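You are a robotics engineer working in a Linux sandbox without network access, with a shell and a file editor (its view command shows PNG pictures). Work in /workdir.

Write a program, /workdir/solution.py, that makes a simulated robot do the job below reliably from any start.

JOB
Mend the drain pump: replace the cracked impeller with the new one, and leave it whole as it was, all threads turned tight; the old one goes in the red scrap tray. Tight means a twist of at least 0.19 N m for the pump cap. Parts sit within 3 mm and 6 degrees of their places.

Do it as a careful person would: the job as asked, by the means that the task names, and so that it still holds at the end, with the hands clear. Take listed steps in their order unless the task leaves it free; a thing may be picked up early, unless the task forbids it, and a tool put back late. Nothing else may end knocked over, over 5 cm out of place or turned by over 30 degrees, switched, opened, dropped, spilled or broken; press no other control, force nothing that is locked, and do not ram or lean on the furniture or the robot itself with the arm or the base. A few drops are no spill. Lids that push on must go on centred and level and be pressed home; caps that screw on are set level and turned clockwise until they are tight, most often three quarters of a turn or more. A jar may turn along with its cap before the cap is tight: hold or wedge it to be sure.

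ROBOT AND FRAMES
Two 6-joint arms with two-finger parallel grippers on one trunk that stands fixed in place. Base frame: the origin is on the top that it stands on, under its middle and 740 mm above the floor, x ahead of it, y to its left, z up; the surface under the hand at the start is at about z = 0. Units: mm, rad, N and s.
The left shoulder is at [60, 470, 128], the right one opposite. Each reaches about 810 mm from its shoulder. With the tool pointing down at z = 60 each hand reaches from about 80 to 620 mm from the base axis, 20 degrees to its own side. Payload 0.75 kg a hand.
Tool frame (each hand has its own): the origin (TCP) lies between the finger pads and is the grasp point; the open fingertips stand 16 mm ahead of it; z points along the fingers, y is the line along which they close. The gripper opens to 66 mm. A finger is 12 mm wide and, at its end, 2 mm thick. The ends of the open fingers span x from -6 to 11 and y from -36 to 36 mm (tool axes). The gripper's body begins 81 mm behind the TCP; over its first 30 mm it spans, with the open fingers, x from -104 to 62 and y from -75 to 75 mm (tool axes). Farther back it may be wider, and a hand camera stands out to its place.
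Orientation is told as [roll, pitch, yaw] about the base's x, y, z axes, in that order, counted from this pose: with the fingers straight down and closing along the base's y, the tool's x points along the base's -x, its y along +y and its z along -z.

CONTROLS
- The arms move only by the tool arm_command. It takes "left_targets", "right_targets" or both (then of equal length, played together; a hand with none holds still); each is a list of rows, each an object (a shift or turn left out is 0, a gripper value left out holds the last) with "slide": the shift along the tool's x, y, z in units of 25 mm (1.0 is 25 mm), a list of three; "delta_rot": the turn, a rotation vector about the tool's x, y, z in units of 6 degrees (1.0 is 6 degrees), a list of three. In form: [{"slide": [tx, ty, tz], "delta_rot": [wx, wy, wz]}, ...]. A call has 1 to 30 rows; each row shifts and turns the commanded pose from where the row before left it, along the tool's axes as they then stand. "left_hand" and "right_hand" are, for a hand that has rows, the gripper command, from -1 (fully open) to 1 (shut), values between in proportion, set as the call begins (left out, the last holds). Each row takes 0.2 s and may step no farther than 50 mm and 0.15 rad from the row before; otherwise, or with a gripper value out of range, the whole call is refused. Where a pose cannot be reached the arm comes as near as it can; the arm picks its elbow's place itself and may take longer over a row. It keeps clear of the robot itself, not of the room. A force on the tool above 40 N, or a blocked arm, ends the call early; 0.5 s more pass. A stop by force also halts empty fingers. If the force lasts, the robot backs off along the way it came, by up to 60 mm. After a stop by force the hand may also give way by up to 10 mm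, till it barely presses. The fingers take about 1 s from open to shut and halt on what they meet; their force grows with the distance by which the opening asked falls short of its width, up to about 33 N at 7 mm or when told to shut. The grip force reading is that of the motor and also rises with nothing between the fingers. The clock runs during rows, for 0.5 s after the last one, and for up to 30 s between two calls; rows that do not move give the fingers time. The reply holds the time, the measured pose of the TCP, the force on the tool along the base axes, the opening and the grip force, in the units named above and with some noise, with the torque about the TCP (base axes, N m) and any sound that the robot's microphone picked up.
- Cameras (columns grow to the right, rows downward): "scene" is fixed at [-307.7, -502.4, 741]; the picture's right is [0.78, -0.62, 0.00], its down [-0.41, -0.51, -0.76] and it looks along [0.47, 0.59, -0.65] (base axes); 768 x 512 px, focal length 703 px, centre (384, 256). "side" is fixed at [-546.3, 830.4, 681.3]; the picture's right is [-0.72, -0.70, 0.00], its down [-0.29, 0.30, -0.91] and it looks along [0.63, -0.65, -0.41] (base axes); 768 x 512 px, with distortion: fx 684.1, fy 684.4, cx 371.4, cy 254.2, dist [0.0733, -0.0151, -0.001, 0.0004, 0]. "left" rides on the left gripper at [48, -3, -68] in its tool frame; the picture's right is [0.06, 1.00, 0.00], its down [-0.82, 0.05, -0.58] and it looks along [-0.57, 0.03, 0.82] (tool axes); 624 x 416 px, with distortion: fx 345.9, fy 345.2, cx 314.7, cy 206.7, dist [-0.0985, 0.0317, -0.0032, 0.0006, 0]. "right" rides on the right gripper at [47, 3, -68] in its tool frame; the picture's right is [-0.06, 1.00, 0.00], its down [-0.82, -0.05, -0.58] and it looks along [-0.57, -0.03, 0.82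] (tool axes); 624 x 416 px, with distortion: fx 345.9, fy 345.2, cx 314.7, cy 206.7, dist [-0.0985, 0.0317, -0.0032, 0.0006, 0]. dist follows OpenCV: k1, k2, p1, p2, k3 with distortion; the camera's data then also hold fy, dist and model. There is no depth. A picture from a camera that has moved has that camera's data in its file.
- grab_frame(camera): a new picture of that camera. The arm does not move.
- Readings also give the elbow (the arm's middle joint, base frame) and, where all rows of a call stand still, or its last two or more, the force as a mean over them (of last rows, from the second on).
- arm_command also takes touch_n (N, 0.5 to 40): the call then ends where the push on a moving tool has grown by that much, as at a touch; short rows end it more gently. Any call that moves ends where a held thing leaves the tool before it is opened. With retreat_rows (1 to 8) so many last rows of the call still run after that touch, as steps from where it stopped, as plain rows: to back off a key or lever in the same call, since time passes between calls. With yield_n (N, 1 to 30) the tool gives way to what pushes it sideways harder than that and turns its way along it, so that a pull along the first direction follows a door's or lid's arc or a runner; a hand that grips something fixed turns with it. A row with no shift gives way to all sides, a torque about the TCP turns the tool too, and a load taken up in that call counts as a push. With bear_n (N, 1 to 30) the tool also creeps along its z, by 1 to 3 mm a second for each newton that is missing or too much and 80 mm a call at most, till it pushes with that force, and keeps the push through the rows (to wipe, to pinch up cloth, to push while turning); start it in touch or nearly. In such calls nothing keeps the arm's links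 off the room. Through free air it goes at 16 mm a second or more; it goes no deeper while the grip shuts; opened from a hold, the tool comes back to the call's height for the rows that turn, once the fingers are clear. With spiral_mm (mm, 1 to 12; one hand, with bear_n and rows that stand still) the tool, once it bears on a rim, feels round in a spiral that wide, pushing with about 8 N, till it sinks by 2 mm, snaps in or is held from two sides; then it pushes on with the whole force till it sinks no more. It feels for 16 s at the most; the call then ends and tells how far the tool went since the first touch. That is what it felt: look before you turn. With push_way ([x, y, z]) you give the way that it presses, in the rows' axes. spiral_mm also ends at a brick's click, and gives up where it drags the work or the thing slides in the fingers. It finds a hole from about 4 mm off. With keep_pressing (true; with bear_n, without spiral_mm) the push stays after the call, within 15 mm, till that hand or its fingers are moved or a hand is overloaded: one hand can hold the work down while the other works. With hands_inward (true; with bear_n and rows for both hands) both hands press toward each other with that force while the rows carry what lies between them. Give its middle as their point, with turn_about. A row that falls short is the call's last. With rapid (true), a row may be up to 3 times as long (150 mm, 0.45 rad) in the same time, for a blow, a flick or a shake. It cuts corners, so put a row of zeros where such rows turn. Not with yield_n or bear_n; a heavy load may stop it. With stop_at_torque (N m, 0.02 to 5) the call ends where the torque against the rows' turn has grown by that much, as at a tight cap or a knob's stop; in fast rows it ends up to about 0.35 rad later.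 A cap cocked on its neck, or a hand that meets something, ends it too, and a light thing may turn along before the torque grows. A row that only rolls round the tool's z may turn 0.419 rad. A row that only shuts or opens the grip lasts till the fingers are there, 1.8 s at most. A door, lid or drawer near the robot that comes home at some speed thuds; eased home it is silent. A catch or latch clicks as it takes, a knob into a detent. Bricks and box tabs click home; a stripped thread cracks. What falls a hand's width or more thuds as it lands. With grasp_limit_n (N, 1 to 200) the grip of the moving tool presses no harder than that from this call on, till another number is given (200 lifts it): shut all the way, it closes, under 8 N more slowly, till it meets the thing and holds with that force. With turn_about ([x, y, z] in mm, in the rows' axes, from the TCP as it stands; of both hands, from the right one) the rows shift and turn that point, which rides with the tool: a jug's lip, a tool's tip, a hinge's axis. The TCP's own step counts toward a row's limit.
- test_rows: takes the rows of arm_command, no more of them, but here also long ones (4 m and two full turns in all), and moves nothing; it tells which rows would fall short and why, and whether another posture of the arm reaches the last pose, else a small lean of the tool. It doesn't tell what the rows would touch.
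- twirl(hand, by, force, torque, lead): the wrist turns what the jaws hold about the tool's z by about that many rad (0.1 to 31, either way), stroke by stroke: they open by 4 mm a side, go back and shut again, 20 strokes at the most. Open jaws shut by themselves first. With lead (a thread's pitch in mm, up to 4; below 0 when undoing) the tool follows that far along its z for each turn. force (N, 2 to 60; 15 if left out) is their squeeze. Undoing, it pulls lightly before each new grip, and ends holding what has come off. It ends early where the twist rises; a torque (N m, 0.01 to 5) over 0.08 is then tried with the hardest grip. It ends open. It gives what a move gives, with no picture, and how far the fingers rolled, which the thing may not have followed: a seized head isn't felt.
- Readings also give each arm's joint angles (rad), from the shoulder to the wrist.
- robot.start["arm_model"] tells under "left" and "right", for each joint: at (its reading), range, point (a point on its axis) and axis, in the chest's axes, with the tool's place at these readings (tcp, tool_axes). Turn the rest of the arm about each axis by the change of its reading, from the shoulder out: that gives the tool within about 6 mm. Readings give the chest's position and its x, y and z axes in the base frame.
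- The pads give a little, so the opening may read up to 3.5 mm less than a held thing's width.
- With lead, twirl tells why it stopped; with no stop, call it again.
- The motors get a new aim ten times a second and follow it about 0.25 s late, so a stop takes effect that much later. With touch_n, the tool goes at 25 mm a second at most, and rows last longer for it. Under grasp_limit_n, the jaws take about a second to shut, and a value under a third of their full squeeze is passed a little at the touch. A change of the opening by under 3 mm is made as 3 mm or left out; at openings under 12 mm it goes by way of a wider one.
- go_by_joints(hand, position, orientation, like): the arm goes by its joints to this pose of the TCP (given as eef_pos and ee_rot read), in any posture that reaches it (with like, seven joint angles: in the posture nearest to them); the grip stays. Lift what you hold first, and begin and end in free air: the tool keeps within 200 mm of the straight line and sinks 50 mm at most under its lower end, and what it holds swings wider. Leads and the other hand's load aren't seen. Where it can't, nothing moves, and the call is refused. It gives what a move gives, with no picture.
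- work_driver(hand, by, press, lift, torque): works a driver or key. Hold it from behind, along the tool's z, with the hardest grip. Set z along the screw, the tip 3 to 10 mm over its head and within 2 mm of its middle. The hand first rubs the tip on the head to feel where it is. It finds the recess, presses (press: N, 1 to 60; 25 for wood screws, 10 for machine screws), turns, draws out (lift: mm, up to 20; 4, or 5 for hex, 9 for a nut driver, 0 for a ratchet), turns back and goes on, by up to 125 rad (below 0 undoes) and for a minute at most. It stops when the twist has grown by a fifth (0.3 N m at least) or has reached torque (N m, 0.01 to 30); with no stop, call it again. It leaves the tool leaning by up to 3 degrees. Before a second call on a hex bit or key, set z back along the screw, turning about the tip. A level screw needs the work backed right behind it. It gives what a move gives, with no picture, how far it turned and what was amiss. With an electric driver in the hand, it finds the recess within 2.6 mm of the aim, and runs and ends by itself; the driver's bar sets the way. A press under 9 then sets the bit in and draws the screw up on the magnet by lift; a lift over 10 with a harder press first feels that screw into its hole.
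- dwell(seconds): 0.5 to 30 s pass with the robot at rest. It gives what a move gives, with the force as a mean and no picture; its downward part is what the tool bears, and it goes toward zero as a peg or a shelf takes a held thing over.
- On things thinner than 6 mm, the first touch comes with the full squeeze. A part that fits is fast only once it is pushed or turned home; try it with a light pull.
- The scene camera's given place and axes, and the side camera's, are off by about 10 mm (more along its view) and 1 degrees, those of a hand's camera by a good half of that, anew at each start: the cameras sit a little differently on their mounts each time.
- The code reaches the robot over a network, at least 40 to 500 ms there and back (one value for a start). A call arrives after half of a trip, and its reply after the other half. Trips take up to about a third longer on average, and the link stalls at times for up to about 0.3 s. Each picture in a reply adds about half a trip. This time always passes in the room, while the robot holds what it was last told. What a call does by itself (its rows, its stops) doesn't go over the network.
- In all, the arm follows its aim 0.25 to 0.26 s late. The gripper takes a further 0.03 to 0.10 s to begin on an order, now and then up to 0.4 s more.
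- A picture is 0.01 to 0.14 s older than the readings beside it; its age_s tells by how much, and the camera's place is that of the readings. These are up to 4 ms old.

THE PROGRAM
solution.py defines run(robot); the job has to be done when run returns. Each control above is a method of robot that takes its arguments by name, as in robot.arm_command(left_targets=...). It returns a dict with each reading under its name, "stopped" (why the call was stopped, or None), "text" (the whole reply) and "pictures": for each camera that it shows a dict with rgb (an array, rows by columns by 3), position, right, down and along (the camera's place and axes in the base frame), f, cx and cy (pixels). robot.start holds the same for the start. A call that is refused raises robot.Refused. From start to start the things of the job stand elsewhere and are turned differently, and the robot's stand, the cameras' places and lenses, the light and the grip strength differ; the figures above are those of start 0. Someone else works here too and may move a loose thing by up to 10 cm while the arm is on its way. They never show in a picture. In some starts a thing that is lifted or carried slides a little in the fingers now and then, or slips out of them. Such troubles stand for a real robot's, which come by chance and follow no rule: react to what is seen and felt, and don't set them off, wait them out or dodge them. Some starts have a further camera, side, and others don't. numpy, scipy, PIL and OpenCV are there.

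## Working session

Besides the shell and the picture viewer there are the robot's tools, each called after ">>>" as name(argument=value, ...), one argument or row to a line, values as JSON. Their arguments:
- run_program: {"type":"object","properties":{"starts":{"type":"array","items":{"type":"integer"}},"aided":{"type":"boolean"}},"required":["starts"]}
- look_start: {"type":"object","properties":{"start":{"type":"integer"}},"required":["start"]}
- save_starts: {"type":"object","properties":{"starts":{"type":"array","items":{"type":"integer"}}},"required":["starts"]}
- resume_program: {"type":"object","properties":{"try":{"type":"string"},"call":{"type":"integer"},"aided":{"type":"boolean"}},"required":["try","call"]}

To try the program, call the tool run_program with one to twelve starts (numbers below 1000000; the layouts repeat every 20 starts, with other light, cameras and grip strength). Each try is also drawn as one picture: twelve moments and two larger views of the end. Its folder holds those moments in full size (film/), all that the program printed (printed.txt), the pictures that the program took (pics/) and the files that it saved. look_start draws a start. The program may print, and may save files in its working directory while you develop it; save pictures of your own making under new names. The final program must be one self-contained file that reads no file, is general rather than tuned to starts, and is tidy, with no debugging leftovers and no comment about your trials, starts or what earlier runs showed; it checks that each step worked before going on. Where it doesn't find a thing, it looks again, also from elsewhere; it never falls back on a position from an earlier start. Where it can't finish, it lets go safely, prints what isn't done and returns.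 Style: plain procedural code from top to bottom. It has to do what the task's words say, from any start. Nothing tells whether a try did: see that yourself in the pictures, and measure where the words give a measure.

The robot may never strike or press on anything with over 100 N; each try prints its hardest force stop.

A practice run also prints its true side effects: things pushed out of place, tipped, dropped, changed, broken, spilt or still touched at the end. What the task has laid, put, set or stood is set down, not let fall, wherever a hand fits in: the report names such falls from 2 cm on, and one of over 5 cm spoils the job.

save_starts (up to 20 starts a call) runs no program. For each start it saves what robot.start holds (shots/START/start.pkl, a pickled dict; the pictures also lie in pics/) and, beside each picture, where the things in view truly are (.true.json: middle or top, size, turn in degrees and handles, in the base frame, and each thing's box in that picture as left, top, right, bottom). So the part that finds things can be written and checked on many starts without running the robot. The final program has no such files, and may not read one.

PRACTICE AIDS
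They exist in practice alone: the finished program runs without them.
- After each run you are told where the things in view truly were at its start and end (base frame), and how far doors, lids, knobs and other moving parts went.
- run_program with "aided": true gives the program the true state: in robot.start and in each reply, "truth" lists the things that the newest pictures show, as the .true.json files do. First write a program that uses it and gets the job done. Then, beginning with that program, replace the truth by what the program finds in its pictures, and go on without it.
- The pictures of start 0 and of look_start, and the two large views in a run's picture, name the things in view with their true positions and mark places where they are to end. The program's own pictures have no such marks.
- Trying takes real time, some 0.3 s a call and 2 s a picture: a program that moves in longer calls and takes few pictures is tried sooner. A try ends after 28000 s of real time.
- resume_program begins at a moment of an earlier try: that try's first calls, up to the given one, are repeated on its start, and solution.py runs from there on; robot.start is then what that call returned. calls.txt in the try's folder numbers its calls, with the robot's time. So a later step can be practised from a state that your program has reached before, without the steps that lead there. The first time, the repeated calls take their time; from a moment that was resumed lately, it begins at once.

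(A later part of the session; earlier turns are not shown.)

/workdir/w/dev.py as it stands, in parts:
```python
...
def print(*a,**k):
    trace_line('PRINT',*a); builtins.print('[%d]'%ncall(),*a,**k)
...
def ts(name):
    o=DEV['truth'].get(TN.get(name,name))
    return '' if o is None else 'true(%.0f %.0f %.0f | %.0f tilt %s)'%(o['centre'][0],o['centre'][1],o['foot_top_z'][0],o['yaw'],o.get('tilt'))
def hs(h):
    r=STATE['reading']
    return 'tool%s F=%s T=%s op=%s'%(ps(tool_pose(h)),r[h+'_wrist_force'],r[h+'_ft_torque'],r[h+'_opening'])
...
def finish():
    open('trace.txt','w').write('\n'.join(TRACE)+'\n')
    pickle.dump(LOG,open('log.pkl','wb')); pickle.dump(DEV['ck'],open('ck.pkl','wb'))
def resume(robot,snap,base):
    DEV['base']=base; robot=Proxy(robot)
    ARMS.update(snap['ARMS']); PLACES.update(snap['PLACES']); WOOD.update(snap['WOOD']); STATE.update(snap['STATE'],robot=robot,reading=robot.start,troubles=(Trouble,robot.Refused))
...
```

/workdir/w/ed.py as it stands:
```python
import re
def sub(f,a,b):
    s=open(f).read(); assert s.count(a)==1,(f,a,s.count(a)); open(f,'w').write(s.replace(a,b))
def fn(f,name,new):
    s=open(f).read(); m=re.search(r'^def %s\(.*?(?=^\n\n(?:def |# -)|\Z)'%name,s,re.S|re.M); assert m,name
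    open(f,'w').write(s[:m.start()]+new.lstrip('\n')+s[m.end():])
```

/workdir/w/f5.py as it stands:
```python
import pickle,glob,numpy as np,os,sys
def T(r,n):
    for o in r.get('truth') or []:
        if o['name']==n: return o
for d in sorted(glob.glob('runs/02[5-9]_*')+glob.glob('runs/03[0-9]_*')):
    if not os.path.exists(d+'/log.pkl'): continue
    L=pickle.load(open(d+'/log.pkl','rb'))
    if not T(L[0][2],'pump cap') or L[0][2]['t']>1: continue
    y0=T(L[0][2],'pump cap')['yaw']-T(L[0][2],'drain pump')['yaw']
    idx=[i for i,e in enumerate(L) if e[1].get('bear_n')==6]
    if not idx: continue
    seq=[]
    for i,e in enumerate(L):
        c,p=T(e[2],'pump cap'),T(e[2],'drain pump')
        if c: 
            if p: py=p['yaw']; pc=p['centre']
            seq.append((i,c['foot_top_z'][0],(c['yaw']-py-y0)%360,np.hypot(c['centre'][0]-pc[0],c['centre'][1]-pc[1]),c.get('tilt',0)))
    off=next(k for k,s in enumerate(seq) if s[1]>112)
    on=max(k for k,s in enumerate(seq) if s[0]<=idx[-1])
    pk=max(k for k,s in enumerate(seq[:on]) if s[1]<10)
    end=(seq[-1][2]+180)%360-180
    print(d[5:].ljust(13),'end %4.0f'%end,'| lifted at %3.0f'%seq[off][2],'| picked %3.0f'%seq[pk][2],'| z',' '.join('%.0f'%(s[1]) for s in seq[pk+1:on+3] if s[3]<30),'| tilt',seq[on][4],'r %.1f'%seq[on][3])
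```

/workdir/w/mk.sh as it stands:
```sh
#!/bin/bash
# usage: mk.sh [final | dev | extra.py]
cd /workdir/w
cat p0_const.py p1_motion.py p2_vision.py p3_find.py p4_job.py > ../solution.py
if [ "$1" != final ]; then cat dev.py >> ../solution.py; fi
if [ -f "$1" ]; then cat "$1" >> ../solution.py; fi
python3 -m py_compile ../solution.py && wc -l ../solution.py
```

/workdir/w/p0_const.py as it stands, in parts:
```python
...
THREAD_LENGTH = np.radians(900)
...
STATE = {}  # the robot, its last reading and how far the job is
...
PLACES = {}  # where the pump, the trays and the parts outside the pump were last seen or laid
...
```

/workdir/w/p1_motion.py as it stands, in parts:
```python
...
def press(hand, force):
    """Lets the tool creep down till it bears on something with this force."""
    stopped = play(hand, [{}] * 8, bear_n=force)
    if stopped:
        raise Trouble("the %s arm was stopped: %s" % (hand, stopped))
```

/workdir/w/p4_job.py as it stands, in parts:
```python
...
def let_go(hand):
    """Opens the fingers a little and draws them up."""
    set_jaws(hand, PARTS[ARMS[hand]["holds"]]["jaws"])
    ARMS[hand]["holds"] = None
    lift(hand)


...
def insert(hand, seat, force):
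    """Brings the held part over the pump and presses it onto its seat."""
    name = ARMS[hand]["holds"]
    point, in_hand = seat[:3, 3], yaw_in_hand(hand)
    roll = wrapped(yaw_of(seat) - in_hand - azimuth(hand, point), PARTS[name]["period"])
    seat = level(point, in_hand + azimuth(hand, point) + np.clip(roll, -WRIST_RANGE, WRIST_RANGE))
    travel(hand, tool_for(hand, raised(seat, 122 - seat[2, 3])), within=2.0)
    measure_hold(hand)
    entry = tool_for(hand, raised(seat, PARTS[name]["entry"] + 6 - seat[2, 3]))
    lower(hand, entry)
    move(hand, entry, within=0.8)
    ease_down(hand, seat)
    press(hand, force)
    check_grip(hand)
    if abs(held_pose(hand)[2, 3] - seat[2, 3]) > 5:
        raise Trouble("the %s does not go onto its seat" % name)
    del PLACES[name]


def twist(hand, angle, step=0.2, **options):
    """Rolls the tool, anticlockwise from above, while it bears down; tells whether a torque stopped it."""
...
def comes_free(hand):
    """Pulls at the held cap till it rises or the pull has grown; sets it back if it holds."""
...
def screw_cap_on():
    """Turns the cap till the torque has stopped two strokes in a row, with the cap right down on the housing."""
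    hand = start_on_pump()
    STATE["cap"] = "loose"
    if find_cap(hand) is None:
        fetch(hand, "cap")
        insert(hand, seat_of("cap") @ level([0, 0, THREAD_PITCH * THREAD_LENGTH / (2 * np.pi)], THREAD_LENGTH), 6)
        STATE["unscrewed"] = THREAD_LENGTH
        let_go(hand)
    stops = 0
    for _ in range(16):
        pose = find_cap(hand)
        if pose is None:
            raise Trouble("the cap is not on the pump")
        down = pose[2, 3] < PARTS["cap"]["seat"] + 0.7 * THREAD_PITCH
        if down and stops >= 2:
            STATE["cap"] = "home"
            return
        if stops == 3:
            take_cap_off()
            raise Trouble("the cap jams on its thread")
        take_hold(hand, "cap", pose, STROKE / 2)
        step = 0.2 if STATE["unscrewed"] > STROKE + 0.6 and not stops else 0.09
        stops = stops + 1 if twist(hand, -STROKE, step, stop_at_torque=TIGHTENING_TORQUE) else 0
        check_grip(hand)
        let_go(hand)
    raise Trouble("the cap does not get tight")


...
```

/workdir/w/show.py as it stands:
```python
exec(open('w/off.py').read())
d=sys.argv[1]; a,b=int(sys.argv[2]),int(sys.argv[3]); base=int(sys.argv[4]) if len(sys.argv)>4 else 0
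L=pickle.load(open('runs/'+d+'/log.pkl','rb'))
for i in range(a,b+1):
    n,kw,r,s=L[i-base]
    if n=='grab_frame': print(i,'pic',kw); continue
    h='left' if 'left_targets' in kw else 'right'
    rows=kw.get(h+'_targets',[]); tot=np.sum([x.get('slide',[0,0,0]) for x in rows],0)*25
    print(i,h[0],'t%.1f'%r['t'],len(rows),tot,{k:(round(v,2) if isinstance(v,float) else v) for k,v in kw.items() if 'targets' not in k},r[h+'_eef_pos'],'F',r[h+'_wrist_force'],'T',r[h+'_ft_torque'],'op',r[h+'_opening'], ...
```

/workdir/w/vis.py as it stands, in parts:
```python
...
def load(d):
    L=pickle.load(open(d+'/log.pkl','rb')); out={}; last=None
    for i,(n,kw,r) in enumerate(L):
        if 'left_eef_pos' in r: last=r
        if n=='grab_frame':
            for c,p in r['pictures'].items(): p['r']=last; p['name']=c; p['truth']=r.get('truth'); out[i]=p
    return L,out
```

```bash
cd /workdir/w; python3 - <<'E'
from ed import *
sub('p4_job.py','PARTS[name]["entry"] + 6 - seat[2, 3]','PARTS[name]["entry"] + 10 - seat[2, 3]')
E
diff old/v8/p4_job.py p4_job.py; ./mk.sh dev
```

```text
111c111
<     entry = tool_for(hand, raised(seat, PARTS[name]["entry"] + 6 - seat[2, 3]))
---
>     entry = tool_for(hand, raised(seat, PARTS[name]["entry"] + 10 - seat[2, 3]))
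1426 ../solution.py
```

>>> run_program(
  starts=[57,63,64,68,130,112],
  aided=true,
)

```text
start 57: the program ran to its end; ended at 791 s after 552 calls; force stops 0; side effects: none; picture: runs/047_start57/film.png
truly, at the start (base frame, mm): drain pump middle [315.0, -18.0, 54.0], turned -100.0 degrees; new impeller middle [256.0, 175.0, 17.0], turned -86.0 degrees; pump cap middle [315.0, -18.0, 115.0], turned -100.0 degrees; pump scrap top [362.0, -294.0, 4.0], turned -81.0 degrees; pump leaflet middle [526.0, 54.0, 133.0], turned -88.0 degrees; green spares tray middle [295.0, 223.0, 6.0], turned -86.0 degrees; red scrap tray middle [362.0, -294.0, 6.0], turned -81.0 degrees
truly, at the end (base frame, mm): drain pump middle [315.0, -18.0, 54.0], turned -100.0 degrees; new impeller middle [315.0, -19.0, 73.0], turned -101.0 degrees; pump cap middle [315.0, -18.0, 115.0], turned -99.0 degrees; cracked impeller middle [362.0, -295.0, 17.0], turned -150.0 degrees; pump scrap top [362.0, -294.0, 4.0], turned -81.0 degrees; red scrap tray middle [362.0, -294.0, 6.0], turned -81.0 degrees; green spares tray middle [295.0, 223.0, 6.0], turned -86.0 degrees
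[356] screw cap on: the fingers missed the cap
[376] screw cap on: the cap has slid in the fingers
[552] The pump is mended.

start 63: the program ran to its end; ended at 743 s after 510 calls; force stops 0; side effects: none; picture: runs/047_start63/film.png
truly, at the start (base frame, mm): drain pump middle [156.0, 1.0, 54.0], turned -70.0 degrees; new impeller middle [215.0, 205.0, 17.0], turned -80.0 degrees; pump cap middle [156.0, 1.0, 115.0], turned -70.0 degrees; pump scrap top [260.0, -231.0, 4.0], turned -93.0 degrees; pump leaflet middle [506.0, 64.0, 133.0], turned -81.0 degrees; green spares tray middle [249.0, 257.0, 6.0], turned -80.0 degrees; red scrap tray middle [260.0, -231.0, 6.0], turned -93.0 degrees
truly, at the end (base frame, mm): drain pump middle [156.0, 1.0, 54.0], turned -70.0 degrees; new impeller middle [156.0, 1.0, 73.0], turned -70.0 degrees; coin strainer middle [157.0, 1.0, 97.0], turned -71.0 degrees; pump cap middle [156.0, 1.0, 115.0], turned -69.0 degrees; cracked impeller middle [258.0, -231.0, 17.0], turned -138.0 degrees; pump scrap top [260.0, -231.0, 4.0], turned -93.0 degrees; green spares tray middle [249.0, 257.0, 6.0], turned -80.0 degrees; red scrap tray middle [260.0, -231.0, 6.0], turned -93.0 degrees
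[330] screw cap on: the fingers missed the cap
[510] The pump is mended.

start 64: the program ran to its end; ended at 892 s after 478 calls; force stops 0; side effects: none; picture: runs/047_start64/film.png
truly, at the start (base frame, mm): drain pump middle [288.0, 7.0, 54.0], turned -90.0 degrees; new impeller middle [311.0, 255.0, 17.0], turned -90.0 degrees; pump cap middle [288.0, 7.0, 115.0], turned -90.0 degrees; pump scrap top [403.0, -242.0, 4.0], turned -86.0 degrees; red scrap tray middle [403.0, -242.0, 6.0], turned -86.0 degrees; green spares tray middle [353.0, 300.0, 6.0], turned -90.0 degrees; pump leaflet middle [589.0, 125.0, 133.0], turned -90.0 degrees
truly, at the end (base frame, mm): drain pump middle [289.0, 7.0, 54.0], turned -90.0 degrees; new impeller middle [288.0, 7.0, 73.0], turned -178.0 degrees; pump cap middle [289.0, 7.0, 115.0], turned -104.0 degrees; cracked impeller middle [402.0, -240.0, 17.0], turned -149.0 degrees; pump scrap top [403.0, -242.0, 4.0], turned -86.0 degrees; green spares tray middle [353.0, 300.0, 6.0], turned -90.0 degrees; red scrap tray middle [403.0, -242.0, 6.0], turned -86.0 degrees
[478] The pump is mended.

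start 68: the program ran to its end; ended at 774 s after 502 calls; force stops 0; side effects: none; picture: runs/047_start68/film.png
truly, at the start (base frame, mm): drain pump middle [284.0, -7.0, 54.0], turned -116.0 degrees; new impeller middle [243.0, 195.0, 17.0], turned -88.0 degrees; pump cap middle [284.0, -7.0, 115.0], turned -116.0 degrees; pump scrap top [369.0, -286.0, 4.0], turned -102.0 degrees; red scrap tray middle [369.0, -286.0, 6.0], turned -102.0 degrees; green spares tray middle [283.0, 242.0, 6.0], turned -88.0 degrees; pump leaflet middle [551.0, 89.0, 133.0], turned -95.0 degrees
truly, at the end (base frame, mm): drain pump middle [284.0, -7.0, 54.0], turned -116.0 degrees; new impeller middle [284.0, -7.0, 73.0], turned -25.0 degrees; pump cap middle [284.0, -7.0, 115.0], turned -114.0 degrees; cracked impeller middle [370.0, -286.0, 17.0], turned -150.0 degrees; pump scrap top [369.0, -286.0, 4.0], turned -102.0 degrees; red scrap tray middle [369.0, -286.0, 6.0], turned -102.0 degrees; green spares tray middle [283.0, 242.0, 6.0], turned -88.0 degrees
[502] The pump is mended.

start 130: the program ran to its end; ended at 774 s after 468 calls; force stops 0; side effects: none; picture: runs/047_start130/film.png
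truly, at the start (base frame, mm): drain pump middle [245.0, 39.0, 54.0], turned -122.0 degrees; new impeller middle [198.0, 253.0, 17.0], turned -92.0 degrees; pump cap middle [245.0, 39.0, 115.0], turned -122.0 degrees; pump scrap top [266.0, -224.0, 4.0], turned -72.0 degrees; pump leaflet middle [524.0, -64.0, 133.0], turned -86.0 degrees; red scrap tray middle [266.0, -224.0, 6.0], turned -72.0 degrees; green spares tray middle [241.0, 296.0, 6.0], turned -92.0 degrees
truly, at the end (base frame, mm): drain pump middle [245.0, 38.0, 54.0], turned -122.0 degrees; new impeller middle [245.0, 38.0, 73.0], turned -34.0 degrees; pump cap middle [245.0, 38.0, 115.0], turned -122.0 degrees; cracked impeller middle [266.0, -225.0, 17.0], turned -130.0 degrees; pump scrap top [266.0, -224.0, 4.0], turned -72.0 degrees; green spares tray middle [241.0, 296.0, 6.0], turned -92.0 degrees; red scrap tray middle [266.0, -224.0, 6.0], turned -72.0 degrees; blue tape gun middle [61.0, 744.0, 29.0], turned 10.0 degrees; pump leaflet middle [524.0, -64.0, 133.0], turned -86.0 degrees
[468] The pump is mended.

start 112: the program ran to its end; ended at 838 s after 558 calls; force stops 0; side effects: none; picture: runs/047_start112/film.png
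truly, at the start (base frame, mm): drain pump middle [359.0, 14.0, 54.0], turned -95.0 degrees; new impeller middle [209.0, 279.0, 17.0], turned -122.0 degrees; pump cap middle [359.0, 14.0, 115.0], turned -95.0 degrees; pump scrap top [314.0, -234.0, 4.0], turned -90.0 degrees; red scrap tray middle [314.0, -234.0, 6.0], turned -90.0 degrees; pump leaflet middle [542.0, 40.0, 133.0], turned -90.0 degrees; green spares tray middle [268.0, 294.0, 6.0], turned -122.0 degrees
truly, at the end (base frame, mm): drain pump middle [359.0, 14.0, 54.0], turned -95.0 degrees; pump cap middle [359.0, 14.0, 115.0], turned -109.0 degrees; cracked impeller middle [316.0, -231.0, 17.0], turned -135.0 degrees; pump scrap top [314.0, -234.0, 4.0], turned -90.0 degrees; green spares tray middle [268.0, 294.0, 6.0], turned -122.0 degrees; red scrap tray middle [314.0, -234.0, 6.0], turned -90.0 degrees; blue tape gun middle [61.0, 744.0, 29.0], turned 10.0 degrees
[558] The pump is mended.
```

```bash
cd /workdir; sed -i "s#glob.glob('runs/02\[5-9\]_\*')+glob.glob('runs/03\[0-9\]_\*')#sum([glob.glob('runs/%s_*'%a) for a in sys.argv[1:]],[])#" w/f5.py; python3 w/f5.py 047 | cut -c1-23,54-; for s in 64 112; do echo == $s; sed -n '/> screw_cap_on/,$p' runs/047_start$s/trace.txt | grep -v "find_pump" | cut -c1-230 | head -17; done; echo == 57;  sed -n '/> screw_cap_on/,$p' runs/047_start57/trace.txt | grep -v "find_pump" | cut -c1-200 | head -26
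```

```text
047_start112  end  -14  z 137 119 121 121 119 118 118 117 114 106 105 106 106 | tilt 0 r 0.0
047_start130  end    0  z 144 121 121 121 120 116 111 111 109 106 105 106 106 | tilt 0 r 0.0
047_start57   end    1  z 115 116 120 120 116 116 114 112 112 113 106 105 106 106 | tilt 0 r 0.0
047_start63   end    1  z 143 121 122 122 117 117 117 117 115 112 109 106 105 106 106 | tilt 0 r 0.0
047_start64   end  -14  z 150 117 121 121 120 116 115 111 107 106 106 106 106 | tilt 0 r 0.0
047_start68   end    2  z 146 119 119 115 115 116 114 115 111 109 107 105 105 106 106 | tilt 0 r 0.0
== 64
[318 t=595] > screw_cap_on[]
  [318 t=595] find_in_pump['left', 'cap'] Nonetrue(209 159 0 | 115 tilt 0)
  [318 t=595] find_cap['left'] unscrewed 900.0
  [326 t=605] find_outside['left', 'cap'] (208.5 162.0 -0.3 | 117.4 tilt 0.0)true(209 159 0 | 115 tilt 0)
  [326 t=605] > pick_up['left', 'cap']
    [332 t=615] take_hold['left', 'cap'] tool(208.6 162.4 36.2 | -62.8 tilt 0.2) F=[0.5, 1.2, 2.3] T=[-0.08, 0.04, 0.05] op=13.3 tcp in part [ 0.31 -0.   36.45] tilt [ 0.12 -0.  ]
    [334 t=619] measure_hold['left'] tcp in part [ 0.11  0.15 36.12] tilt [0.06 0.19] held(206.8 164.1 147.5 | 117.9 tilt 0.2)true(208 161 148 | 117 tilt 0)
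  [334 t=619] > insert['left', 6.0]
    [338 t=625] measure_hold['left'] tcp in part [ 0.09  0.07 36.07] tilt [0.12 0.04] held(289.9 10.8 121.6 | 90.9 tilt 0.3)true(289 8 121 | 90 tilt 0)
    [344 t=634] ease_down['left'] left 0.7 tool(288.5 10.8 142.3 | -89.5 tilt 0.2) F=[5.2, -9.0, 8.4] T=[0.27, 0.26, -0.07] op=13.0 held(288.7 10.6 106.2 | 90.7 tilt 0.2)
    [345 t=636] press['left', 6.0] tool(288.5 10.8 142.3 | -89.5 tilt 0.3) F=[3.1, -6.4, 6.6] T=[0.26, 0.24, -0.07] op=13.0 held(288.7 10.6 106.2 | 90.7 tilt 0.3)
  [352 t=646] find_in_pump['left', 'cap'] (288.7 11.1 105.8 | 91.8 tilt 0.0)true(288 7 106 | 90 tilt 0)
  [352 t=646] find_cap['left'] unscrewed 901.1
  [359 t=662] take_hold['left', 'cap', 1.24] tool(288.5 10.9 145.7 | 92.2 tilt 0.3) F=[-0.9, 3.1, -0.4] T=[-0.16, -0.13, 0.0] op=13.3 tcp in part [-0.18 -0.   39.9 ] tilt [0.29 0.  ]
  [360 t=666] twist['left', -2.48, 0.2]{'stop_at_torque': 0.3} False tool(288.8 10.4 143.6 | -49.4 tilt 1.9) F=[1.4, -2.0, 13.5] T=[0.37, 0.29, 0.02] op=13.3
  [368 t=677] find_in_pump['left', 'cap'] (288.7 10.7 104.9 | -49.2 tilt 0.0)true(288 7 105 | -50 tilt 0)
  [368 t=677] find_cap['left'] unscrewed 760.0
== 112
[383 t=576] > screw_cap_on[]
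  [383 t=576] find_in_pump['left', 'cap'] Nonetrue(147 174 0 | 106 tilt 0)
  [383 t=576] find_cap['left'] unscrewed 900.0
  [391 t=584] find_outside['left', 'cap'] (142.3 174.2 -0.5 | 107.1 tilt 0.0)true(147 174 0 | 106 tilt 0)
  [391 t=584] > pick_up['left', 'cap']
    [396 t=592] take_hold['left', 'cap'] tool(141.9 174.1 35.0 | -72.3 tilt 0.3) F=[1.4, -2.4, 7.4] T=[0.16, 0.08, 0.04] op=13.0 tcp in part [ 0.04  0.   35.48] tilt [-0.32  0.  ]
    [398 t=595] measure_hold['left'] tcp in part [-0.08  0.13 35.59] tilt [-0.57  0.15] held(140.0 177.5 147.2 | 106.5 tilt 1.1)true(146 177 147 | 107 tilt 1)
  [398 t=595] > insert['left', 6.0]
    [402 t=600] measure_hold['left'] tcp in part [ 0.01  0.06 35.51] tilt [-0.62  0.03] held(352.3 12.6 121.7 | 84.3 tilt 0.3)true(358 13 121 | 85 tilt 0)
    [408 t=608] ease_down['left'] left 0.4 tool(353.0 13.6 141.4 | -94.4 tilt 0.1) F=[11.0, -18.0, 1.5] T=[0.0, 0.2, -0.01] op=13.0 held(353.0 14.0 105.9 | 85.0 tilt 0.6)
    [409 t=610] press['left', 6.0] tool(353.0 13.8 141.3 | -94.3 tilt 0.9) F=[7.5, -12.2, 8.5] T=[0.43, 0.29, -0.02] op=13.0 held(353.3 13.7 105.8 | 85.0 tilt 0.4)
  [417 t=619] find_in_pump['left', 'cap'] (352.9 13.7 105.4 | 86.3 tilt 0.0)true(359 14 106 | 86 tilt 0)
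  [417 t=619] find_cap['left'] unscrewed 901.7
      [421] !! ['stopped in row 3 (left hand): the force on the tool changed by as much as was asked; the c']
  [428 t=636] take_hold['left', 'cap', 1.24] tool(353.2 14.3 143.1 | 86.3 tilt 0.3) F=[4.3, -5.6, 0.2] T=[0.1, 0.02, 0.03] op=13.0 tcp in part [ 0.63  0.   37.69] tilt [-0.29  0.  ]
  [429 t=640] twist['left', -2.48, 0.2]{'stop_at_torque': 0.3} False tool(353.7 13.0 141.8 | -55.2 tilt 1.6) F=[5.8, -8.4, 13.2] T=[0.52, 0.29, 0.06] op=13.0
  [437 t=648] find_in_pump['left', 'cap'] (353.0 13.6 104.2 | -54.7 tilt 0.0)true(359 14 104 | -55 tilt 0)
== 57
[340 t=488] > screw_cap_on[]
  [340 t=488] find_in_pump['left', 'cap'] Nonetrue(144 172 0 | 105 tilt 0)
  [340 t=488] find_cap['left'] unscrewed 900.0
  [348 t=496] find_outside['left', 'cap'] (139.4 175.0 -0.7 | 106.5 tilt 0.0)true(144 172 0 | 105 tilt 0)
  [348 t=496] > pick_up['left', 'cap']
    [356 t=509] take_hold['left', 'cap'] RAISED Trouble('the fingers missed the cap')
  [356 t=509] pick_up['left', 'cap'] RAISED Trouble('the fingers missed the cap')
[356 t=509] screw_cap_on[] RAISED Trouble('the fingers missed the cap')
PRINT screw cap on: the fingers missed the cap
[356 t=509] > screw_cap_on[]
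  [356 t=509] find_in_pump['left', 'cap'] Nonetrue(128 239 0 | 105 tilt 0)
  [356 t=509] find_cap['left'] unscrewed 900.0
  [367 t=520] find_outside['left', 'cap'] (122.8 241.6 -0.7 | 107.1 tilt 0.0)true(128 239 0 | 105 tilt 0)
  [367 t=520] > pick_up['left', 'cap']
    [374 t=528] take_hold['left', 'cap'] tool(123.4 241.9 36.3 | -72.7 tilt 0.5) F=[1.5, -2.4, -0.2] T=[-0.11, 0.0, 0.05] op=12.9 tcp in part [ 0.1   0.   36.98] tilt [-0.41  0.  ]
    [376 t=532] measure_hold['left'] tcp in part [-0.62  0.45 40.29] tilt [-1.34  0.57] held(122.1 244.0 142.0 | 106.5 tilt 2.0)true(128 241 141 | 107 tilt 3)
[376 t=532] screw_cap_on[] RAISED Trouble('the cap has slid in the fingers')
PRINT screw cap on: the cap has slid in the fingers
[376 t=532] > set_down['left']
  [379 t=538] press['left', 3.0] tool(125.1 240.2 47.9 | -74.6 tilt 1.6) F=[-0.1, -0.2, 3.3] T=[0.22, 0.13, 0.03] op=12.9 held(125.4 240.8 7.6 | 105.1 tilt 0.1)
[381 t=543] > screw_cap_on[]
  [381 t=543] find_in_pump['left', 'cap'] Nonetrue(130 244 0 | 105 tilt 0)
  [381 t=543] find_cap['left'] unscrewed 900.0
  [389 t=553] find_outside['left', 'cap'] (125.0 246.2 -1.0 | 106.5 tilt 0.0)true(130 244 0 | 105 tilt 0)
  [389 t=553] > pick_up['left', 'cap']
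    [396 t=562] take_hold['left', 'cap'] tool(124.3 246.0 36.7 | -74.0 tilt 0.2) F=[-0.1, 0.2, -0.7] T=[0.15, -0.03, -0.06] op=12.9 tcp in part [-0.03  0.   37.65] tilt [-0.16 -0.  ]
```

```bash
cd /workdir; python3 w/show.py 047_start64 338 360 | cut -c1-200; cd w; cat > x9.py <<'E'

def body():
    hand='left'
    del PLACES['cap']; STATE['unscrewed']=np.radians(900.6)
    twist(hand,-0.13,0.05)
    free=comes_free(hand)
    print('turned %.1f'%np.degrees(STATE['unscrewed']),'free',free,hs(hand))
def run(robot):
    ck=pickle.load(open('/workdir/runs/047_start64/ck.pkl','rb')); resume(robot,ck[334][1],345)
    try: body()
    except Exception: traceback.print_exc(file=__import__('sys').stdout)
    finally: finish()
E
./mk.sh x9.py
```

```text
338 pic {'camera': 'left'}
339 l t627.3 2 [-1.02 -1.13  3.66] {'touch_n': 15} [286.3, 6.4, 157.0] F [5.6, -11.1, 1.4] T [0.23, 0.05, 0.02] op 13.3 21.2 
340 l t628.7 2 [ 1.1   2.73 15.06] {} [286.2, 6.2, 152.4] F [-1.6, 2.4, 0.7] T [0.0, -0.05, 0.03] op 13.3 21.4 
341 l t629.9 2 [ 0.54  1.08 -2.49] {} [286.8, 6.9, 151.3] F [-5.4, 11.5, -2.4] T [-0.21, -0.04, -0.01] op 13.3 21.6 
342 l t631.3 2 [-0.26 -2.3  -7.01] {} [287.6, 6.6, 147.2] F [6.3, -10.7, 0.6] T [0.06, 0.08, 0.02] op 13.3 20.9 
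343 l t632.6 2 [0.85 0.59 2.45] {} [286.4, 7.2, 143.5] F [6.7, -14.0, 1.9] T [0.19, 0.04, 0.02] op 13.3 21.1 
344 l t633.9 2 [-0.91 -0.68 13.9 ] {} [286.6, 6.6, 141.5] F [5.2, -9.0, 8.4] T [0.27, 0.26, -0.07] op 13.0 20.3 
345 l t636.5 8 [0 0 0] {'bear_n': 6} [286.6, 6.6, 141.5] F [3.1, -6.4, 6.6] T [0.26, 0.24, -0.07] op 13.0 21.1 
346 l t638.0 1 [0 0 0] {'left_hand': -0.09} [286.8, 6.7, 141.3] F [0.6, -1.2, 1.1] T [0.04, 0.12, 0.02] op 36.0 0.1 
347 l t640.2 6 [ -0.22   0.96 -44.68] {} [286.6, 8.0, 184.9] F [-6.1, 12.7, -5.5] T [-0.17, -0.16, -0.01] op 36.0 0.0 
348 l t641.7 1 [0 0 0] {'left_hand': -1.0} [286.9, 7.9, 185.3] F [-5.9, 10.8, -3.5] T [-0.16, -0.14, 0.02] op 66.0 0.0 
349 l t643.8 6 [ 57.39 -15.55 -13.8 ] {} [261.7, 60.5, 189.8] F [5.7, -11.0, 2.7] T [0.16, 0.18, 0.01] op 66.0 0.0 
350 pic {'camera': 'left'}
351 l t646.3 3 [-54.37  -4.36  15.06] {} [283.3, 12.6, 182.3] F [-5.2, 10.9, -3.6] T [-0.13, -0.13, 0.03] op 66.0 0.0 
352 pic {'camera': 'left'}
353 l t648.6 1 [0 0 0] {'left_hand': -0.09} [283.2, 11.4, 182.8] F [-1.9, 4.6, -1.0] T [0.0, 0.08, 0.0] op 36.0 0.1 
354 l t654.8 26 [-2.99 -1.35 18.09] {} [286.7, 6.6, 165.9] F [1.9, -2.1, 2.2] T [0.23, 0.03, -0.02] op 36.0 0.0 
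355 l t657.0 6 [-0.72 -0.31 24.41] {'touch_n': 15} [287.4, 6.1, 144.7] F [0.3, -0.6, 3.4] T [0.19, 0.13, 0.01] op 36.0 0.1 
356 l t658.3 2 [-0.88  1.4  -8.13] {} [286.3, 7.9, 136.7] F [4.0, -6.5, -1.8] T [0.0, 0.0, -0.04] op 36.0 0.1 
357 l t659.6 2 [ 1.13 -0.3  -5.62] {} [286.1, 8.2, 138.7] F [-0.3, -1.1, -4.0] T [-0.17, -0.11, 0.01] op 36.0 0.0 
358 l t661.0 2 [ 1.1  -0.4  -2.22] {} [286.0, 6.8, 143.5] F [-1.5, 0.7, -3.7] T [-0.16, -0.18, -0.03] op 36.0 0.0 
359 l t662.5 1 [0 0 0] {'left_hand': 1.0} [286.6, 6.7, 144.9] F [-0.9, 3.1, -0.4] T [-0.16, -0.13, 0.0] op 13.3 21.0 
360 l t666.0 13 [0 0 0] {'bear_n': 7, 'stop_at_torque': 0.3} [286.9, 6.2, 142.9] F [1.4, -2.0, 13.5] T [0.37, 0.29, 0.02] op 13.3 21.0 
1438 ../solution.py
```

>>> resume_program(
  try="047_start64",
  call=345,
  aided=true,
)

```text
start 64: the program ran to its end; ended at 643 s after 3 calls; force stops 0; side effects: pump cap is still touched; picture: runs/048_start64/film.png
truly, at the start (base frame, mm): drain pump middle [288.0, 7.0, 54.0], turned -90.0 degrees; new impeller middle [311.0, 255.0, 17.0], turned -90.0 degrees; pump cap middle [288.0, 7.0, 115.0], turned -90.0 degrees; pump scrap top [403.0, -242.0, 4.0], turned -86.0 degrees; red scrap tray middle [403.0, -242.0, 6.0], turned -86.0 degrees; green spares tray middle [353.0, 300.0, 6.0], turned -90.0 degrees; pump leaflet middle [589.0, 125.0, 133.0], turned -90.0 degrees
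truly, at the end (base frame, mm): drain pump middle [288.0, 7.0, 54.0], turned -90.0 degrees; new impeller middle [288.0, 7.0, 73.0], turned -178.0 degrees; pump cap middle [288.0, 7.0, 122.0], turned 83.0 degrees; cracked impeller middle [402.0, -240.0, 17.0], turned -149.0 degrees; pump scrap top [403.0, -242.0, 4.0], turned -86.0 degrees; red scrap tray middle [403.0, -242.0, 6.0], turned -86.0 degrees; pump leaflet middle [589.0, 125.0, 133.0], turned -90.0 degrees; green spares tray middle [353.0, 300.0, 6.0], turned -90.0 degrees
[348] turned 894.1 free False tool(288.8 10.8 142.3 | -96.3 tilt 0.2) F=[2.8, -4.9, 4.1] T=[0.25, 0.17, 0.04] op=13.0
```

```bash
cd /workdir/w; cat > x9.py <<'E'

PULL=False
def body():
    hand='left'
    del PLACES['cap']; STATE['unscrewed']=np.radians(900.6)
    if PULL: print('free',comes_free(hand)); press(hand,6)
    print('back',twist(hand,0.45,0.09,stop_at_torque=0.3),np.degrees(STATE['unscrewed']),hs(hand),ts('cap'))
    twist(hand,-1.5,0.2); let_go(hand)
    screw_cap_on()
    print('end',np.degrees(STATE['unscrewed']),ts('cap'),ts('pump'))
def run(robot):
    ck=pickle.load(open('/workdir/runs/047_start64/ck.pkl','rb')); resume(robot,ck[334][1],345)
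    try: body()
    except Exception: traceback.print_exc(file=__import__('sys').stdout)
    finally: finish()
E
./mk.sh x9.py
```

```text
1441 ../solution.py
```

>>> resume_program(
  try="047_start64",
  call=345,
  aided=true,
)

```text
start 64: the program ran to its end; ended at 864 s after 116 calls; force stops 0; side effects: none; picture: runs/049_start64/film.png
truly, at the start (base frame, mm): drain pump middle [288.0, 7.0, 54.0], turned -90.0 degrees; new impeller middle [311.0, 255.0, 17.0], turned -90.0 degrees; pump cap middle [288.0, 7.0, 115.0], turned -90.0 degrees; pump scrap top [403.0, -242.0, 4.0], turned -86.0 degrees; red scrap tray middle [403.0, -242.0, 6.0], turned -86.0 degrees; green spares tray middle [353.0, 300.0, 6.0], turned -90.0 degrees; pump leaflet middle [589.0, 125.0, 133.0], turned -90.0 degrees
truly, at the end (base frame, mm): drain pump middle [288.0, 7.0, 54.0], turned -90.0 degrees; pump cap middle [288.0, 7.0, 115.0], turned -88.0 degrees; cracked impeller middle [402.0, -240.0, 17.0], turned -149.0 degrees; pump scrap top [403.0, -242.0, 4.0], turned -86.0 degrees; red scrap tray middle [403.0, -242.0, 6.0], turned -86.0 degrees; pump leaflet middle [589.0, 125.0, 133.0], turned -90.0 degrees; green spares tray middle [353.0, 300.0, 6.0], turned -90.0 degrees
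[346] back True 904.6109338653721 tool(288.8 10.6 142.3 | -85.4 tilt 0.4) F=[1.7, -2.3, 0.8] T=[0.15, 0.05, -0.03] op=13.3 true(288 7 106 | 92 tilt 0)
[461] end 2.20058614696892 true(288 7 98 | -88 tilt 0) true(288 7 0 | -90 tilt 0)
```

```bash
cd /workdir/w; sed -i 's/^PULL=False/PULL=True/' x9.py; ./mk.sh x9.py
```

```text
1441 ../solution.py
```

>>> resume_program(
  try="047_start64",
  call=345,
  aided=true,
)

```text
start 64: the program ran to its end; ended at 875 s after 123 calls; force stops 0; side effects: none; picture: runs/050_start64/film.png
truly, at the start (base frame, mm): drain pump middle [288.0, 7.0, 54.0], turned -90.0 degrees; new impeller middle [311.0, 255.0, 17.0], turned -90.0 degrees; pump cap middle [288.0, 7.0, 115.0], turned -90.0 degrees; pump scrap top [403.0, -242.0, 4.0], turned -86.0 degrees; red scrap tray middle [403.0, -242.0, 6.0], turned -86.0 degrees; green spares tray middle [353.0, 300.0, 6.0], turned -90.0 degrees; pump leaflet middle [589.0, 125.0, 133.0], turned -90.0 degrees
truly, at the end (base frame, mm): drain pump middle [289.0, 7.0, 54.0], turned -90.0 degrees; pump cap middle [289.0, 7.0, 115.0], turned -89.0 degrees; cracked impeller middle [402.0, -240.0, 17.0], turned -149.0 degrees; pump scrap top [403.0, -242.0, 4.0], turned -86.0 degrees; red scrap tray middle [403.0, -242.0, 6.0], turned -86.0 degrees; pump leaflet middle [589.0, 125.0, 133.0], turned -90.0 degrees; green spares tray middle [353.0, 300.0, 6.0], turned -90.0 degrees
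[346] free True
[348] back True 904.7375448162057 tool(288.7 10.2 142.1 | -85.0 tilt 0.7) F=[2.1, -3.4, 1.3] T=[-0.02, 0.17, -0.03] op=13.3 true(289 7 106 | 92 tilt 0)
[468] end 0.4817175201848998 true(289 7 98 | -89 tilt 0) true(289 7 0 | -90 tilt 0)
```

```bash
cd /workdir/w; diff old/v6/p4_job.py p4_job.py; python3 - <<'E'
import pickle,numpy as np
L=pickle.load(open('/workdir/runs/047_start64/log.pkl','rb')); print(np.degrees(L[0][2]['arm_model']['left']['range']).round(0).tolist())
E
python3 - <<'E'
from ed import *
sub('p4_job.py','''        STATE["unscrewed"] = THREAD_LENGTH
        let_go(hand)
    stops = 0''','''        STATE["unscrewed"] = THREAD_LENGTH
        twist(hand, -0.1, 0.05)  # The thread takes hold, so that the next grip cannot lift the cap.
        let_go(hand)
    stops = 0''')
E
./mk.sh dev
```

```text
111c111
<     entry = tool_for(hand, raised(seat, PARTS[name]["entry"] + 6 - seat[2, 3]))
---
>     entry = tool_for(hand, raised(seat, PARTS[name]["entry"] + 10 - seat[2, 3]))
364d363
<         twist(hand, -min(STROKE, wrist_roll(hand) + WRIST_RANGE), stop_at_torque=TIGHTENING_TORQUE)
[[-175.0, 175.0], [-104.0, 70.0], [0.0, 0.0], [2.0, 178.0], [-175.0, 175.0], [-105.0, 126.0], [-175.0, 175.0]]
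1427 ../solution.py
```

>>> run_program(
  starts=[64,112,52,54,63,68,130,57],
  aided=true,
)

```text
start 64: the program ran to its end; ended at 884 s after 469 calls; force stops 0; side effects: none; picture: runs/051_start64/film.png
truly, at the start (base frame, mm): drain pump middle [288.0, 7.0, 54.0], turned -90.0 degrees; new impeller middle [311.0, 255.0, 17.0], turned -90.0 degrees; pump cap middle [288.0, 7.0, 115.0], turned -90.0 degrees; pump scrap top [403.0, -242.0, 4.0], turned -86.0 degrees; red scrap tray middle [403.0, -242.0, 6.0], turned -86.0 degrees; green spares tray middle [353.0, 300.0, 6.0], turned -90.0 degrees; pump leaflet middle [589.0, 125.0, 133.0], turned -90.0 degrees
truly, at the end (base frame, mm): drain pump middle [289.0, 7.0, 54.0], turned -90.0 degrees; new impeller middle [289.0, 7.0, 73.0], turned -179.0 degrees; pump cap middle [289.0, 7.0, 115.0], turned -89.0 degrees; cracked impeller middle [403.0, -243.0, 17.0], turned -148.0 degrees; pump scrap top [403.0, -242.0, 4.0], turned -86.0 degrees; green spares tray middle [353.0, 300.0, 6.0], turned -90.0 degrees; red scrap tray middle [403.0, -242.0, 6.0], turned -86.0 degrees
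[469] The pump is mended.

start 112: the program ran to its end; ended at 862 s after 565 calls; force stops 0; side effects: none; picture: runs/051_start112/film.png
truly, at the start (base frame, mm): drain pump middle [359.0, 14.0, 54.0], turned -95.0 degrees; new impeller middle [209.0, 279.0, 17.0], turned -122.0 degrees; pump cap middle [359.0, 14.0, 115.0], turned -95.0 degrees; pump scrap top [314.0, -234.0, 4.0], turned -90.0 degrees; red scrap tray middle [314.0, -234.0, 6.0], turned -90.0 degrees; pump leaflet middle [542.0, 40.0, 133.0], turned -90.0 degrees; green spares tray middle [268.0, 294.0, 6.0], turned -122.0 degrees
truly, at the end (base frame, mm): drain pump middle [358.0, 14.0, 54.0], turned -95.0 degrees; pump cap middle [358.0, 14.0, 115.0], turned -94.0 degrees; cracked impeller middle [312.0, -232.0, 17.0], turned -136.0 degrees; pump scrap top [314.0, -234.0, 4.0], turned -90.0 degrees; green spares tray middle [268.0, 294.0, 6.0], turned -122.0 degrees; red scrap tray middle [314.0, -234.0, 6.0], turned -90.0 degrees; blue tape gun middle [61.0, 744.0, 29.0], turned 10.0 degrees
[390] screw cap on: the cap has slid in the fingers
[565] The pump is mended.

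start 52: the program ran to its end; ended at 1028 s after 554 calls; force stops 0; side effects: none; picture: runs/051_start52/film.png
truly, at the start (base frame, mm): drain pump middle [359.0, 14.0, 54.0], turned -95.0 degrees; new impeller middle [208.0, 279.0, 17.0], turned -122.0 degrees; pump cap middle [359.0, 14.0, 115.0], turned -95.0 degrees; pump scrap top [314.0, -233.0, 4.0], turned -90.0 degrees; red scrap tray middle [314.0, -233.0, 6.0], turned -90.0 degrees; pump leaflet middle [542.0, 40.0, 133.0], turned -90.0 degrees; green spares tray middle [268.0, 294.0, 6.0], turned -122.0 degrees
truly, at the end (base frame, mm): drain pump middle [359.0, 14.0, 54.0], turned -95.0 degrees; new impeller middle [358.0, 13.0, 73.0], turned 176.0 degrees; pump cap middle [359.0, 14.0, 115.0], turned -96.0 degrees; cracked impeller middle [312.0, -232.0, 17.0], turned -136.0 degrees; pump scrap top [314.0, -233.0, 4.0], turned -90.0 degrees; green spares tray middle [268.0, 294.0, 6.0], turned -122.0 degrees; red scrap tray middle [314.0, -233.0, 6.0], turned -90.0 degrees; blue tape gun middle [61.0, 744.0, 29.0], turned 10.0 degrees
[554] The pump is mended.

start 54: the program ran to its end; ended at 762 s after 479 calls; force stops 0; side effects: none; picture: runs/051_start54/film.png
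truly, at the start (base frame, mm): drain pump middle [211.0, 38.0, 54.0], turned -55.0 degrees; new impeller middle [192.0, 230.0, 17.0], turned -90.0 degrees; pump cap middle [211.0, 38.0, 115.0], turned -55.0 degrees; pump scrap top [300.0, -208.0, 4.0], turned -90.0 degrees; pump leaflet middle [516.0, 5.0, 133.0], turned -86.0 degrees; green spares tray middle [234.0, 275.0, 6.0], turned -90.0 degrees; red scrap tray middle [300.0, -208.0, 6.0], turned -90.0 degrees
truly, at the end (base frame, mm): drain pump middle [211.0, 38.0, 54.0], turned -55.0 degrees; new impeller middle [211.0, 39.0, 73.0], turned -54.0 degrees; pump cap middle [211.0, 38.0, 115.0], turned -55.0 degrees; cracked impeller middle [303.0, -209.0, 17.0], turned -45.0 degrees; pump scrap top [300.0, -208.0, 4.0], turned -90.0 degrees; green spares tray middle [234.0, 275.0, 6.0], turned -90.0 degrees; red scrap tray middle [300.0, -208.0, 6.0], turned -90.0 degrees; blue tape gun middle [61.0, 744.0, 29.0], turned 10.0 degrees
[479] The pump is mended.

start 63: the program ran to its end; ended at 708 s after 475 calls; force stops 0; side effects: none; picture: runs/051_start63/film.png
truly, at the start (base frame, mm): drain pump middle [156.0, 1.0, 54.0], turned -70.0 degrees; new impeller middle [215.0, 205.0, 17.0], turned -80.0 degrees; pump cap middle [156.0, 1.0, 115.0], turned -70.0 degrees; pump scrap top [260.0, -231.0, 4.0], turned -93.0 degrees; pump leaflet middle [506.0, 64.0, 133.0], turned -81.0 degrees; green spares tray middle [249.0, 257.0, 6.0], turned -80.0 degrees; red scrap tray middle [260.0, -231.0, 6.0], turned -93.0 degrees
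truly, at the end (base frame, mm): drain pump middle [156.0, 1.0, 54.0], turned -70.0 degrees; new impeller middle [156.0, 1.0, 73.0], turned -71.0 degrees; pump cap middle [156.0, 1.0, 115.0], turned -71.0 degrees; cracked impeller middle [257.0, -232.0, 17.0], turned -131.0 degrees; pump scrap top [260.0, -231.0, 4.0], turned -93.0 degrees; green spares tray middle [249.0, 257.0, 6.0], turned -80.0 degrees; red scrap tray middle [260.0, -231.0, 6.0], turned -93.0 degrees
[475] The pump is mended.

start 68: the program ran to its end; ended at 788 s after 511 calls; force stops 0; side effects: none; picture: runs/051_start68/film.png
truly, at the start (base frame, mm): drain pump middle [284.0, -7.0, 54.0], turned -116.0 degrees; new impeller middle [243.0, 195.0, 17.0], turned -88.0 degrees; pump cap middle [284.0, -7.0, 115.0], turned -116.0 degrees; pump scrap top [369.0, -286.0, 4.0], turned -102.0 degrees; red scrap tray middle [369.0, -286.0, 6.0], turned -102.0 degrees; green spares tray middle [283.0, 242.0, 6.0], turned -88.0 degrees; pump leaflet middle [551.0, 89.0, 133.0], turned -95.0 degrees
truly, at the end (base frame, mm): drain pump middle [284.0, -7.0, 54.0], turned -116.0 degrees; new impeller middle [284.0, -7.0, 73.0], turned -26.0 degrees; pump cap middle [284.0, -7.0, 115.0], turned -117.0 degrees; cracked impeller middle [372.0, -284.0, 17.0], turned -150.0 degrees; pump scrap top [369.0, -286.0, 4.0], turned -102.0 degrees; red scrap tray middle [369.0, -286.0, 6.0], turned -102.0 degrees; green spares tray middle [283.0, 242.0, 6.0], turned -88.0 degrees
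[511] The pump is mended.

start 130: the program ran to its end; ended at 792 s after 474 calls; force stops 0; side effects: none; picture: runs/051_start130/film.png
truly, at the start (base frame, mm): drain pump middle [245.0, 39.0, 54.0], turned -122.0 degrees; new impeller middle [198.0, 253.0, 17.0], turned -92.0 degrees; pump cap middle [245.0, 39.0, 115.0], turned -122.0 degrees; pump scrap top [266.0, -224.0, 4.0], turned -72.0 degrees; pump leaflet middle [524.0, -64.0, 133.0], turned -86.0 degrees; red scrap tray middle [266.0, -224.0, 6.0], turned -72.0 degrees; green spares tray middle [241.0, 296.0, 6.0], turned -92.0 degrees
truly, at the end (base frame, mm): drain pump middle [245.0, 38.0, 54.0], turned -122.0 degrees; new impeller middle [245.0, 38.0, 73.0], turned -33.0 degrees; pump cap middle [245.0, 38.0, 115.0], turned -122.0 degrees; cracked impeller middle [262.0, -219.0, 17.0], turned -131.0 degrees; pump scrap top [266.0, -224.0, 4.0], turned -72.0 degrees; green spares tray middle [241.0, 296.0, 6.0], turned -92.0 degrees; red scrap tray middle [266.0, -224.0, 6.0], turned -72.0 degrees; blue tape gun middle [61.0, 744.0, 29.0], turned 10.0 degrees; pump leaflet middle [524.0, -64.0, 133.0], turned -86.0 degrees
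[474] The pump is mended.

start 57: the program ran to its end; ended at 842 s after 590 calls; force stops 0; side effects: none; picture: runs/051_start57/film.png
truly, at the start (base frame, mm): drain pump middle [315.0, -18.0, 54.0], turned -100.0 degrees; new impeller middle [256.0, 175.0, 17.0], turned -86.0 degrees; pump cap middle [315.0, -18.0, 115.0], turned -100.0 degrees; pump scrap top [362.0, -294.0, 4.0], turned -81.0 degrees; pump leaflet middle [526.0, 54.0, 133.0], turned -88.0 degrees; green spares tray middle [295.0, 223.0, 6.0], turned -86.0 degrees; red scrap tray middle [362.0, -294.0, 6.0], turned -81.0 degrees
truly, at the end (base frame, mm): drain pump middle [315.0, -18.0, 54.0], turned -100.0 degrees; new impeller middle [314.0, -18.0, 73.0], turned -101.0 degrees; pump cap middle [315.0, -18.0, 115.0], turned -100.0 degrees; cracked impeller middle [368.0, -295.0, 17.0], turned -140.0 degrees; pump scrap top [362.0, -294.0, 4.0], turned -81.0 degrees; red scrap tray middle [362.0, -294.0, 6.0], turned -81.0 degrees; green spares tray middle [295.0, 223.0, 6.0], turned -86.0 degrees
[388] screw cap on: the cap has slid in the fingers
[471] screw cap on: the left hand met something on its way down
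[590] The pump is mended.
```

```bash
cd /workdir; cat w/sum.sh; w/sum.sh 051 | cut -c1-200 | head -70; grep -n "RAISED" runs/051_start57/trace.txt | head; python3 w/show.py 051_start57 460 476 | cut -c1-220
```

```text
#!/bin/bash
# compact summary of the runs with this number
for d in /workdir/runs/$1_*; do echo "== $(basename $d) $(tail -3 $d/trace.txt | grep -o '\[[0-9]* t=[0-9]*\]' | tail -1) touchstops=$(grep -c 'changed by as much' $d/trace.txt)"; grep -E "PRINT|RAISED|NONE|REJECTED|!!" $d/trace.txt | grep -vE "changed by as much|torque grew|is mended" | cut -c1-170 | head -${2:-8}; done
== 051_start112 [564 t=858] touchstops=13
[390 t=591] screw_cap_on[] RAISED Trouble('the cap has slid in the fingers')
PRINT screw cap on: the cap has slid in the fingers
== 051_start130 [473 t=787] touchstops=0
== 051_start52 [553 t=1023] touchstops=13
== 051_start54 [478 t=757] touchstops=0
== 051_start57 [589 t=837] touchstops=17
  [10 t=16] fit_pump[] NONE
[388 t=552] screw_cap_on[] RAISED Trouble('the cap has slid in the fingers')
PRINT screw cap on: the cap has slid in the fingers
  [471 t=669] lower['left'] RAISED Trouble('the left hand met something on its way down')
  [471 t=669] take_hold['left', 'cap', 1.24] RAISED Trouble('the left hand met something on its way down')
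[471 t=669] screw_cap_on[] RAISED Trouble('the left hand met something on its way down')
PRINT screw cap on: the left hand met something on its way down
== 051_start63 [474 t=704] touchstops=0
== 051_start64 [468 t=879] touchstops=5
== 051_start68 [510 t=784] touchstops=6
124:[388 t=552] screw_cap_on[] RAISED Trouble('the cap has slid in the fingers')
157:  [471 t=669] lower['left'] RAISED Trouble('the left hand met something on its way down')
158:  [471 t=669] take_hold['left', 'cap', 1.24] RAISED Trouble('the left hand met something on its way down')
159:[471 t=669] screw_cap_on[] RAISED Trouble('the left hand met something on its way down')
460 l t652.1 1 [0 0 0] {'left_hand': -0.09} [311.4, -23.8, 137.5] F [5.0, -10.8, 2.7] T [0.25, 0.1, 0.02] op 35.7 0.1 
461 l t653.5 4 [  0.24   1.27 -25.68] {} [311.0, -23.3, 155.5] F [-7.7, 15.4, -5.6] T [-0.19, -0.09, 0.04] op 35.7 0.1 
462 l t654.5 2 [ 1.38 -0.46 -7.71] {} [311.5, -24.4, 163.7] F [-9.0, 15.0, -4.8] T [-0.17, -0.17, 0.01] op 35.7 0.1 
463 l t655.7 1 [0 0 0] {'left_hand': -1.0} [311.5, -24.5, 164.1] F [-8.5, 15.4, -5.6] T [-0.17, -0.18, -0.01] op 65.7 0.1 
464 l t661.1 24 [ 10.83 -45.74 -36.33] {} [283.0, 28.2, 186.1] F [6.6, -12.8, 2.3] T [-0.1, 0.03, -0.03] op 65.7 0.0 
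465 pic {'camera': 'left'}
466 l t662.9 3 [-40.88   3.27  13.98] {} [301.5, -6.2, 183.5] F [-8.3, 15.1, -5.9] T [-0.21, -0.08, 0.01] op 65.7 0.1 
467 pic {'camera': 'left'}
468 l t664.4 1 [0 0 0] {'left_hand': -0.09} [302.3, -6.3, 183.1] F [-6.9, 13.5, -5.4] T [-0.23, -0.02, -0.03] op 35.7 0.0 
469 l t666.6 8 [-17.71  -5.05  20.48] {} [311.1, -21.9, 164.5] F [-6.5, 12.6, -4.1] T [-0.22, -0.04, -0.03] op 35.7 0.1 
470 l t667.8 7 [ 2.28 -2.55 16.02] {'touch_n': 15} [311.9, -23.2, 150.5] F [10.1, -19.5, 3.8] T [0.19, 0.13, -0.06] op 35.7 0.0 stopped in row 3 (left hand): the force on the tool changed by as much
471 l t669.1 4 [ 1.48 -0.94  2.22] {} [311.9, -23.3, 150.4] F [9.4, -16.4, 3.9] T [0.2, 0.05, 0.0] op 35.7 0.0 
472 l t670.3 3 [-0.21 -0.55 -2.89] {} [310.0, -22.8, 164.1] F [-7.9, 15.3, -5.7] T [-0.24, -0.07, -0.01] op 35.7 0.0 
473 l t671.5 1 [0 0 0] {'left_hand': -1.0} [309.8, -22.8, 164.7] F [-5.7, 11.2, -2.9] T [-0.05, -0.15, 0.04] op 65.7 0.0 
474 l t673.7 8 [ 53.26  21.92 -35.59] {} [283.3, 28.8, 187.4] F [7.0, -13.5, 3.0] T [0.04, -0.07, 0.04] op 65.7 0.1 
475 pic {'camera': 'left'}
476 l t675.5 3 [-41.26   2.32  15.21] {} [301.2, -6.1, 184.5] F [-7.0, 14.2, -5.9] T [-0.21, -0.17, 0.04] op 65.7 0.0 
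```

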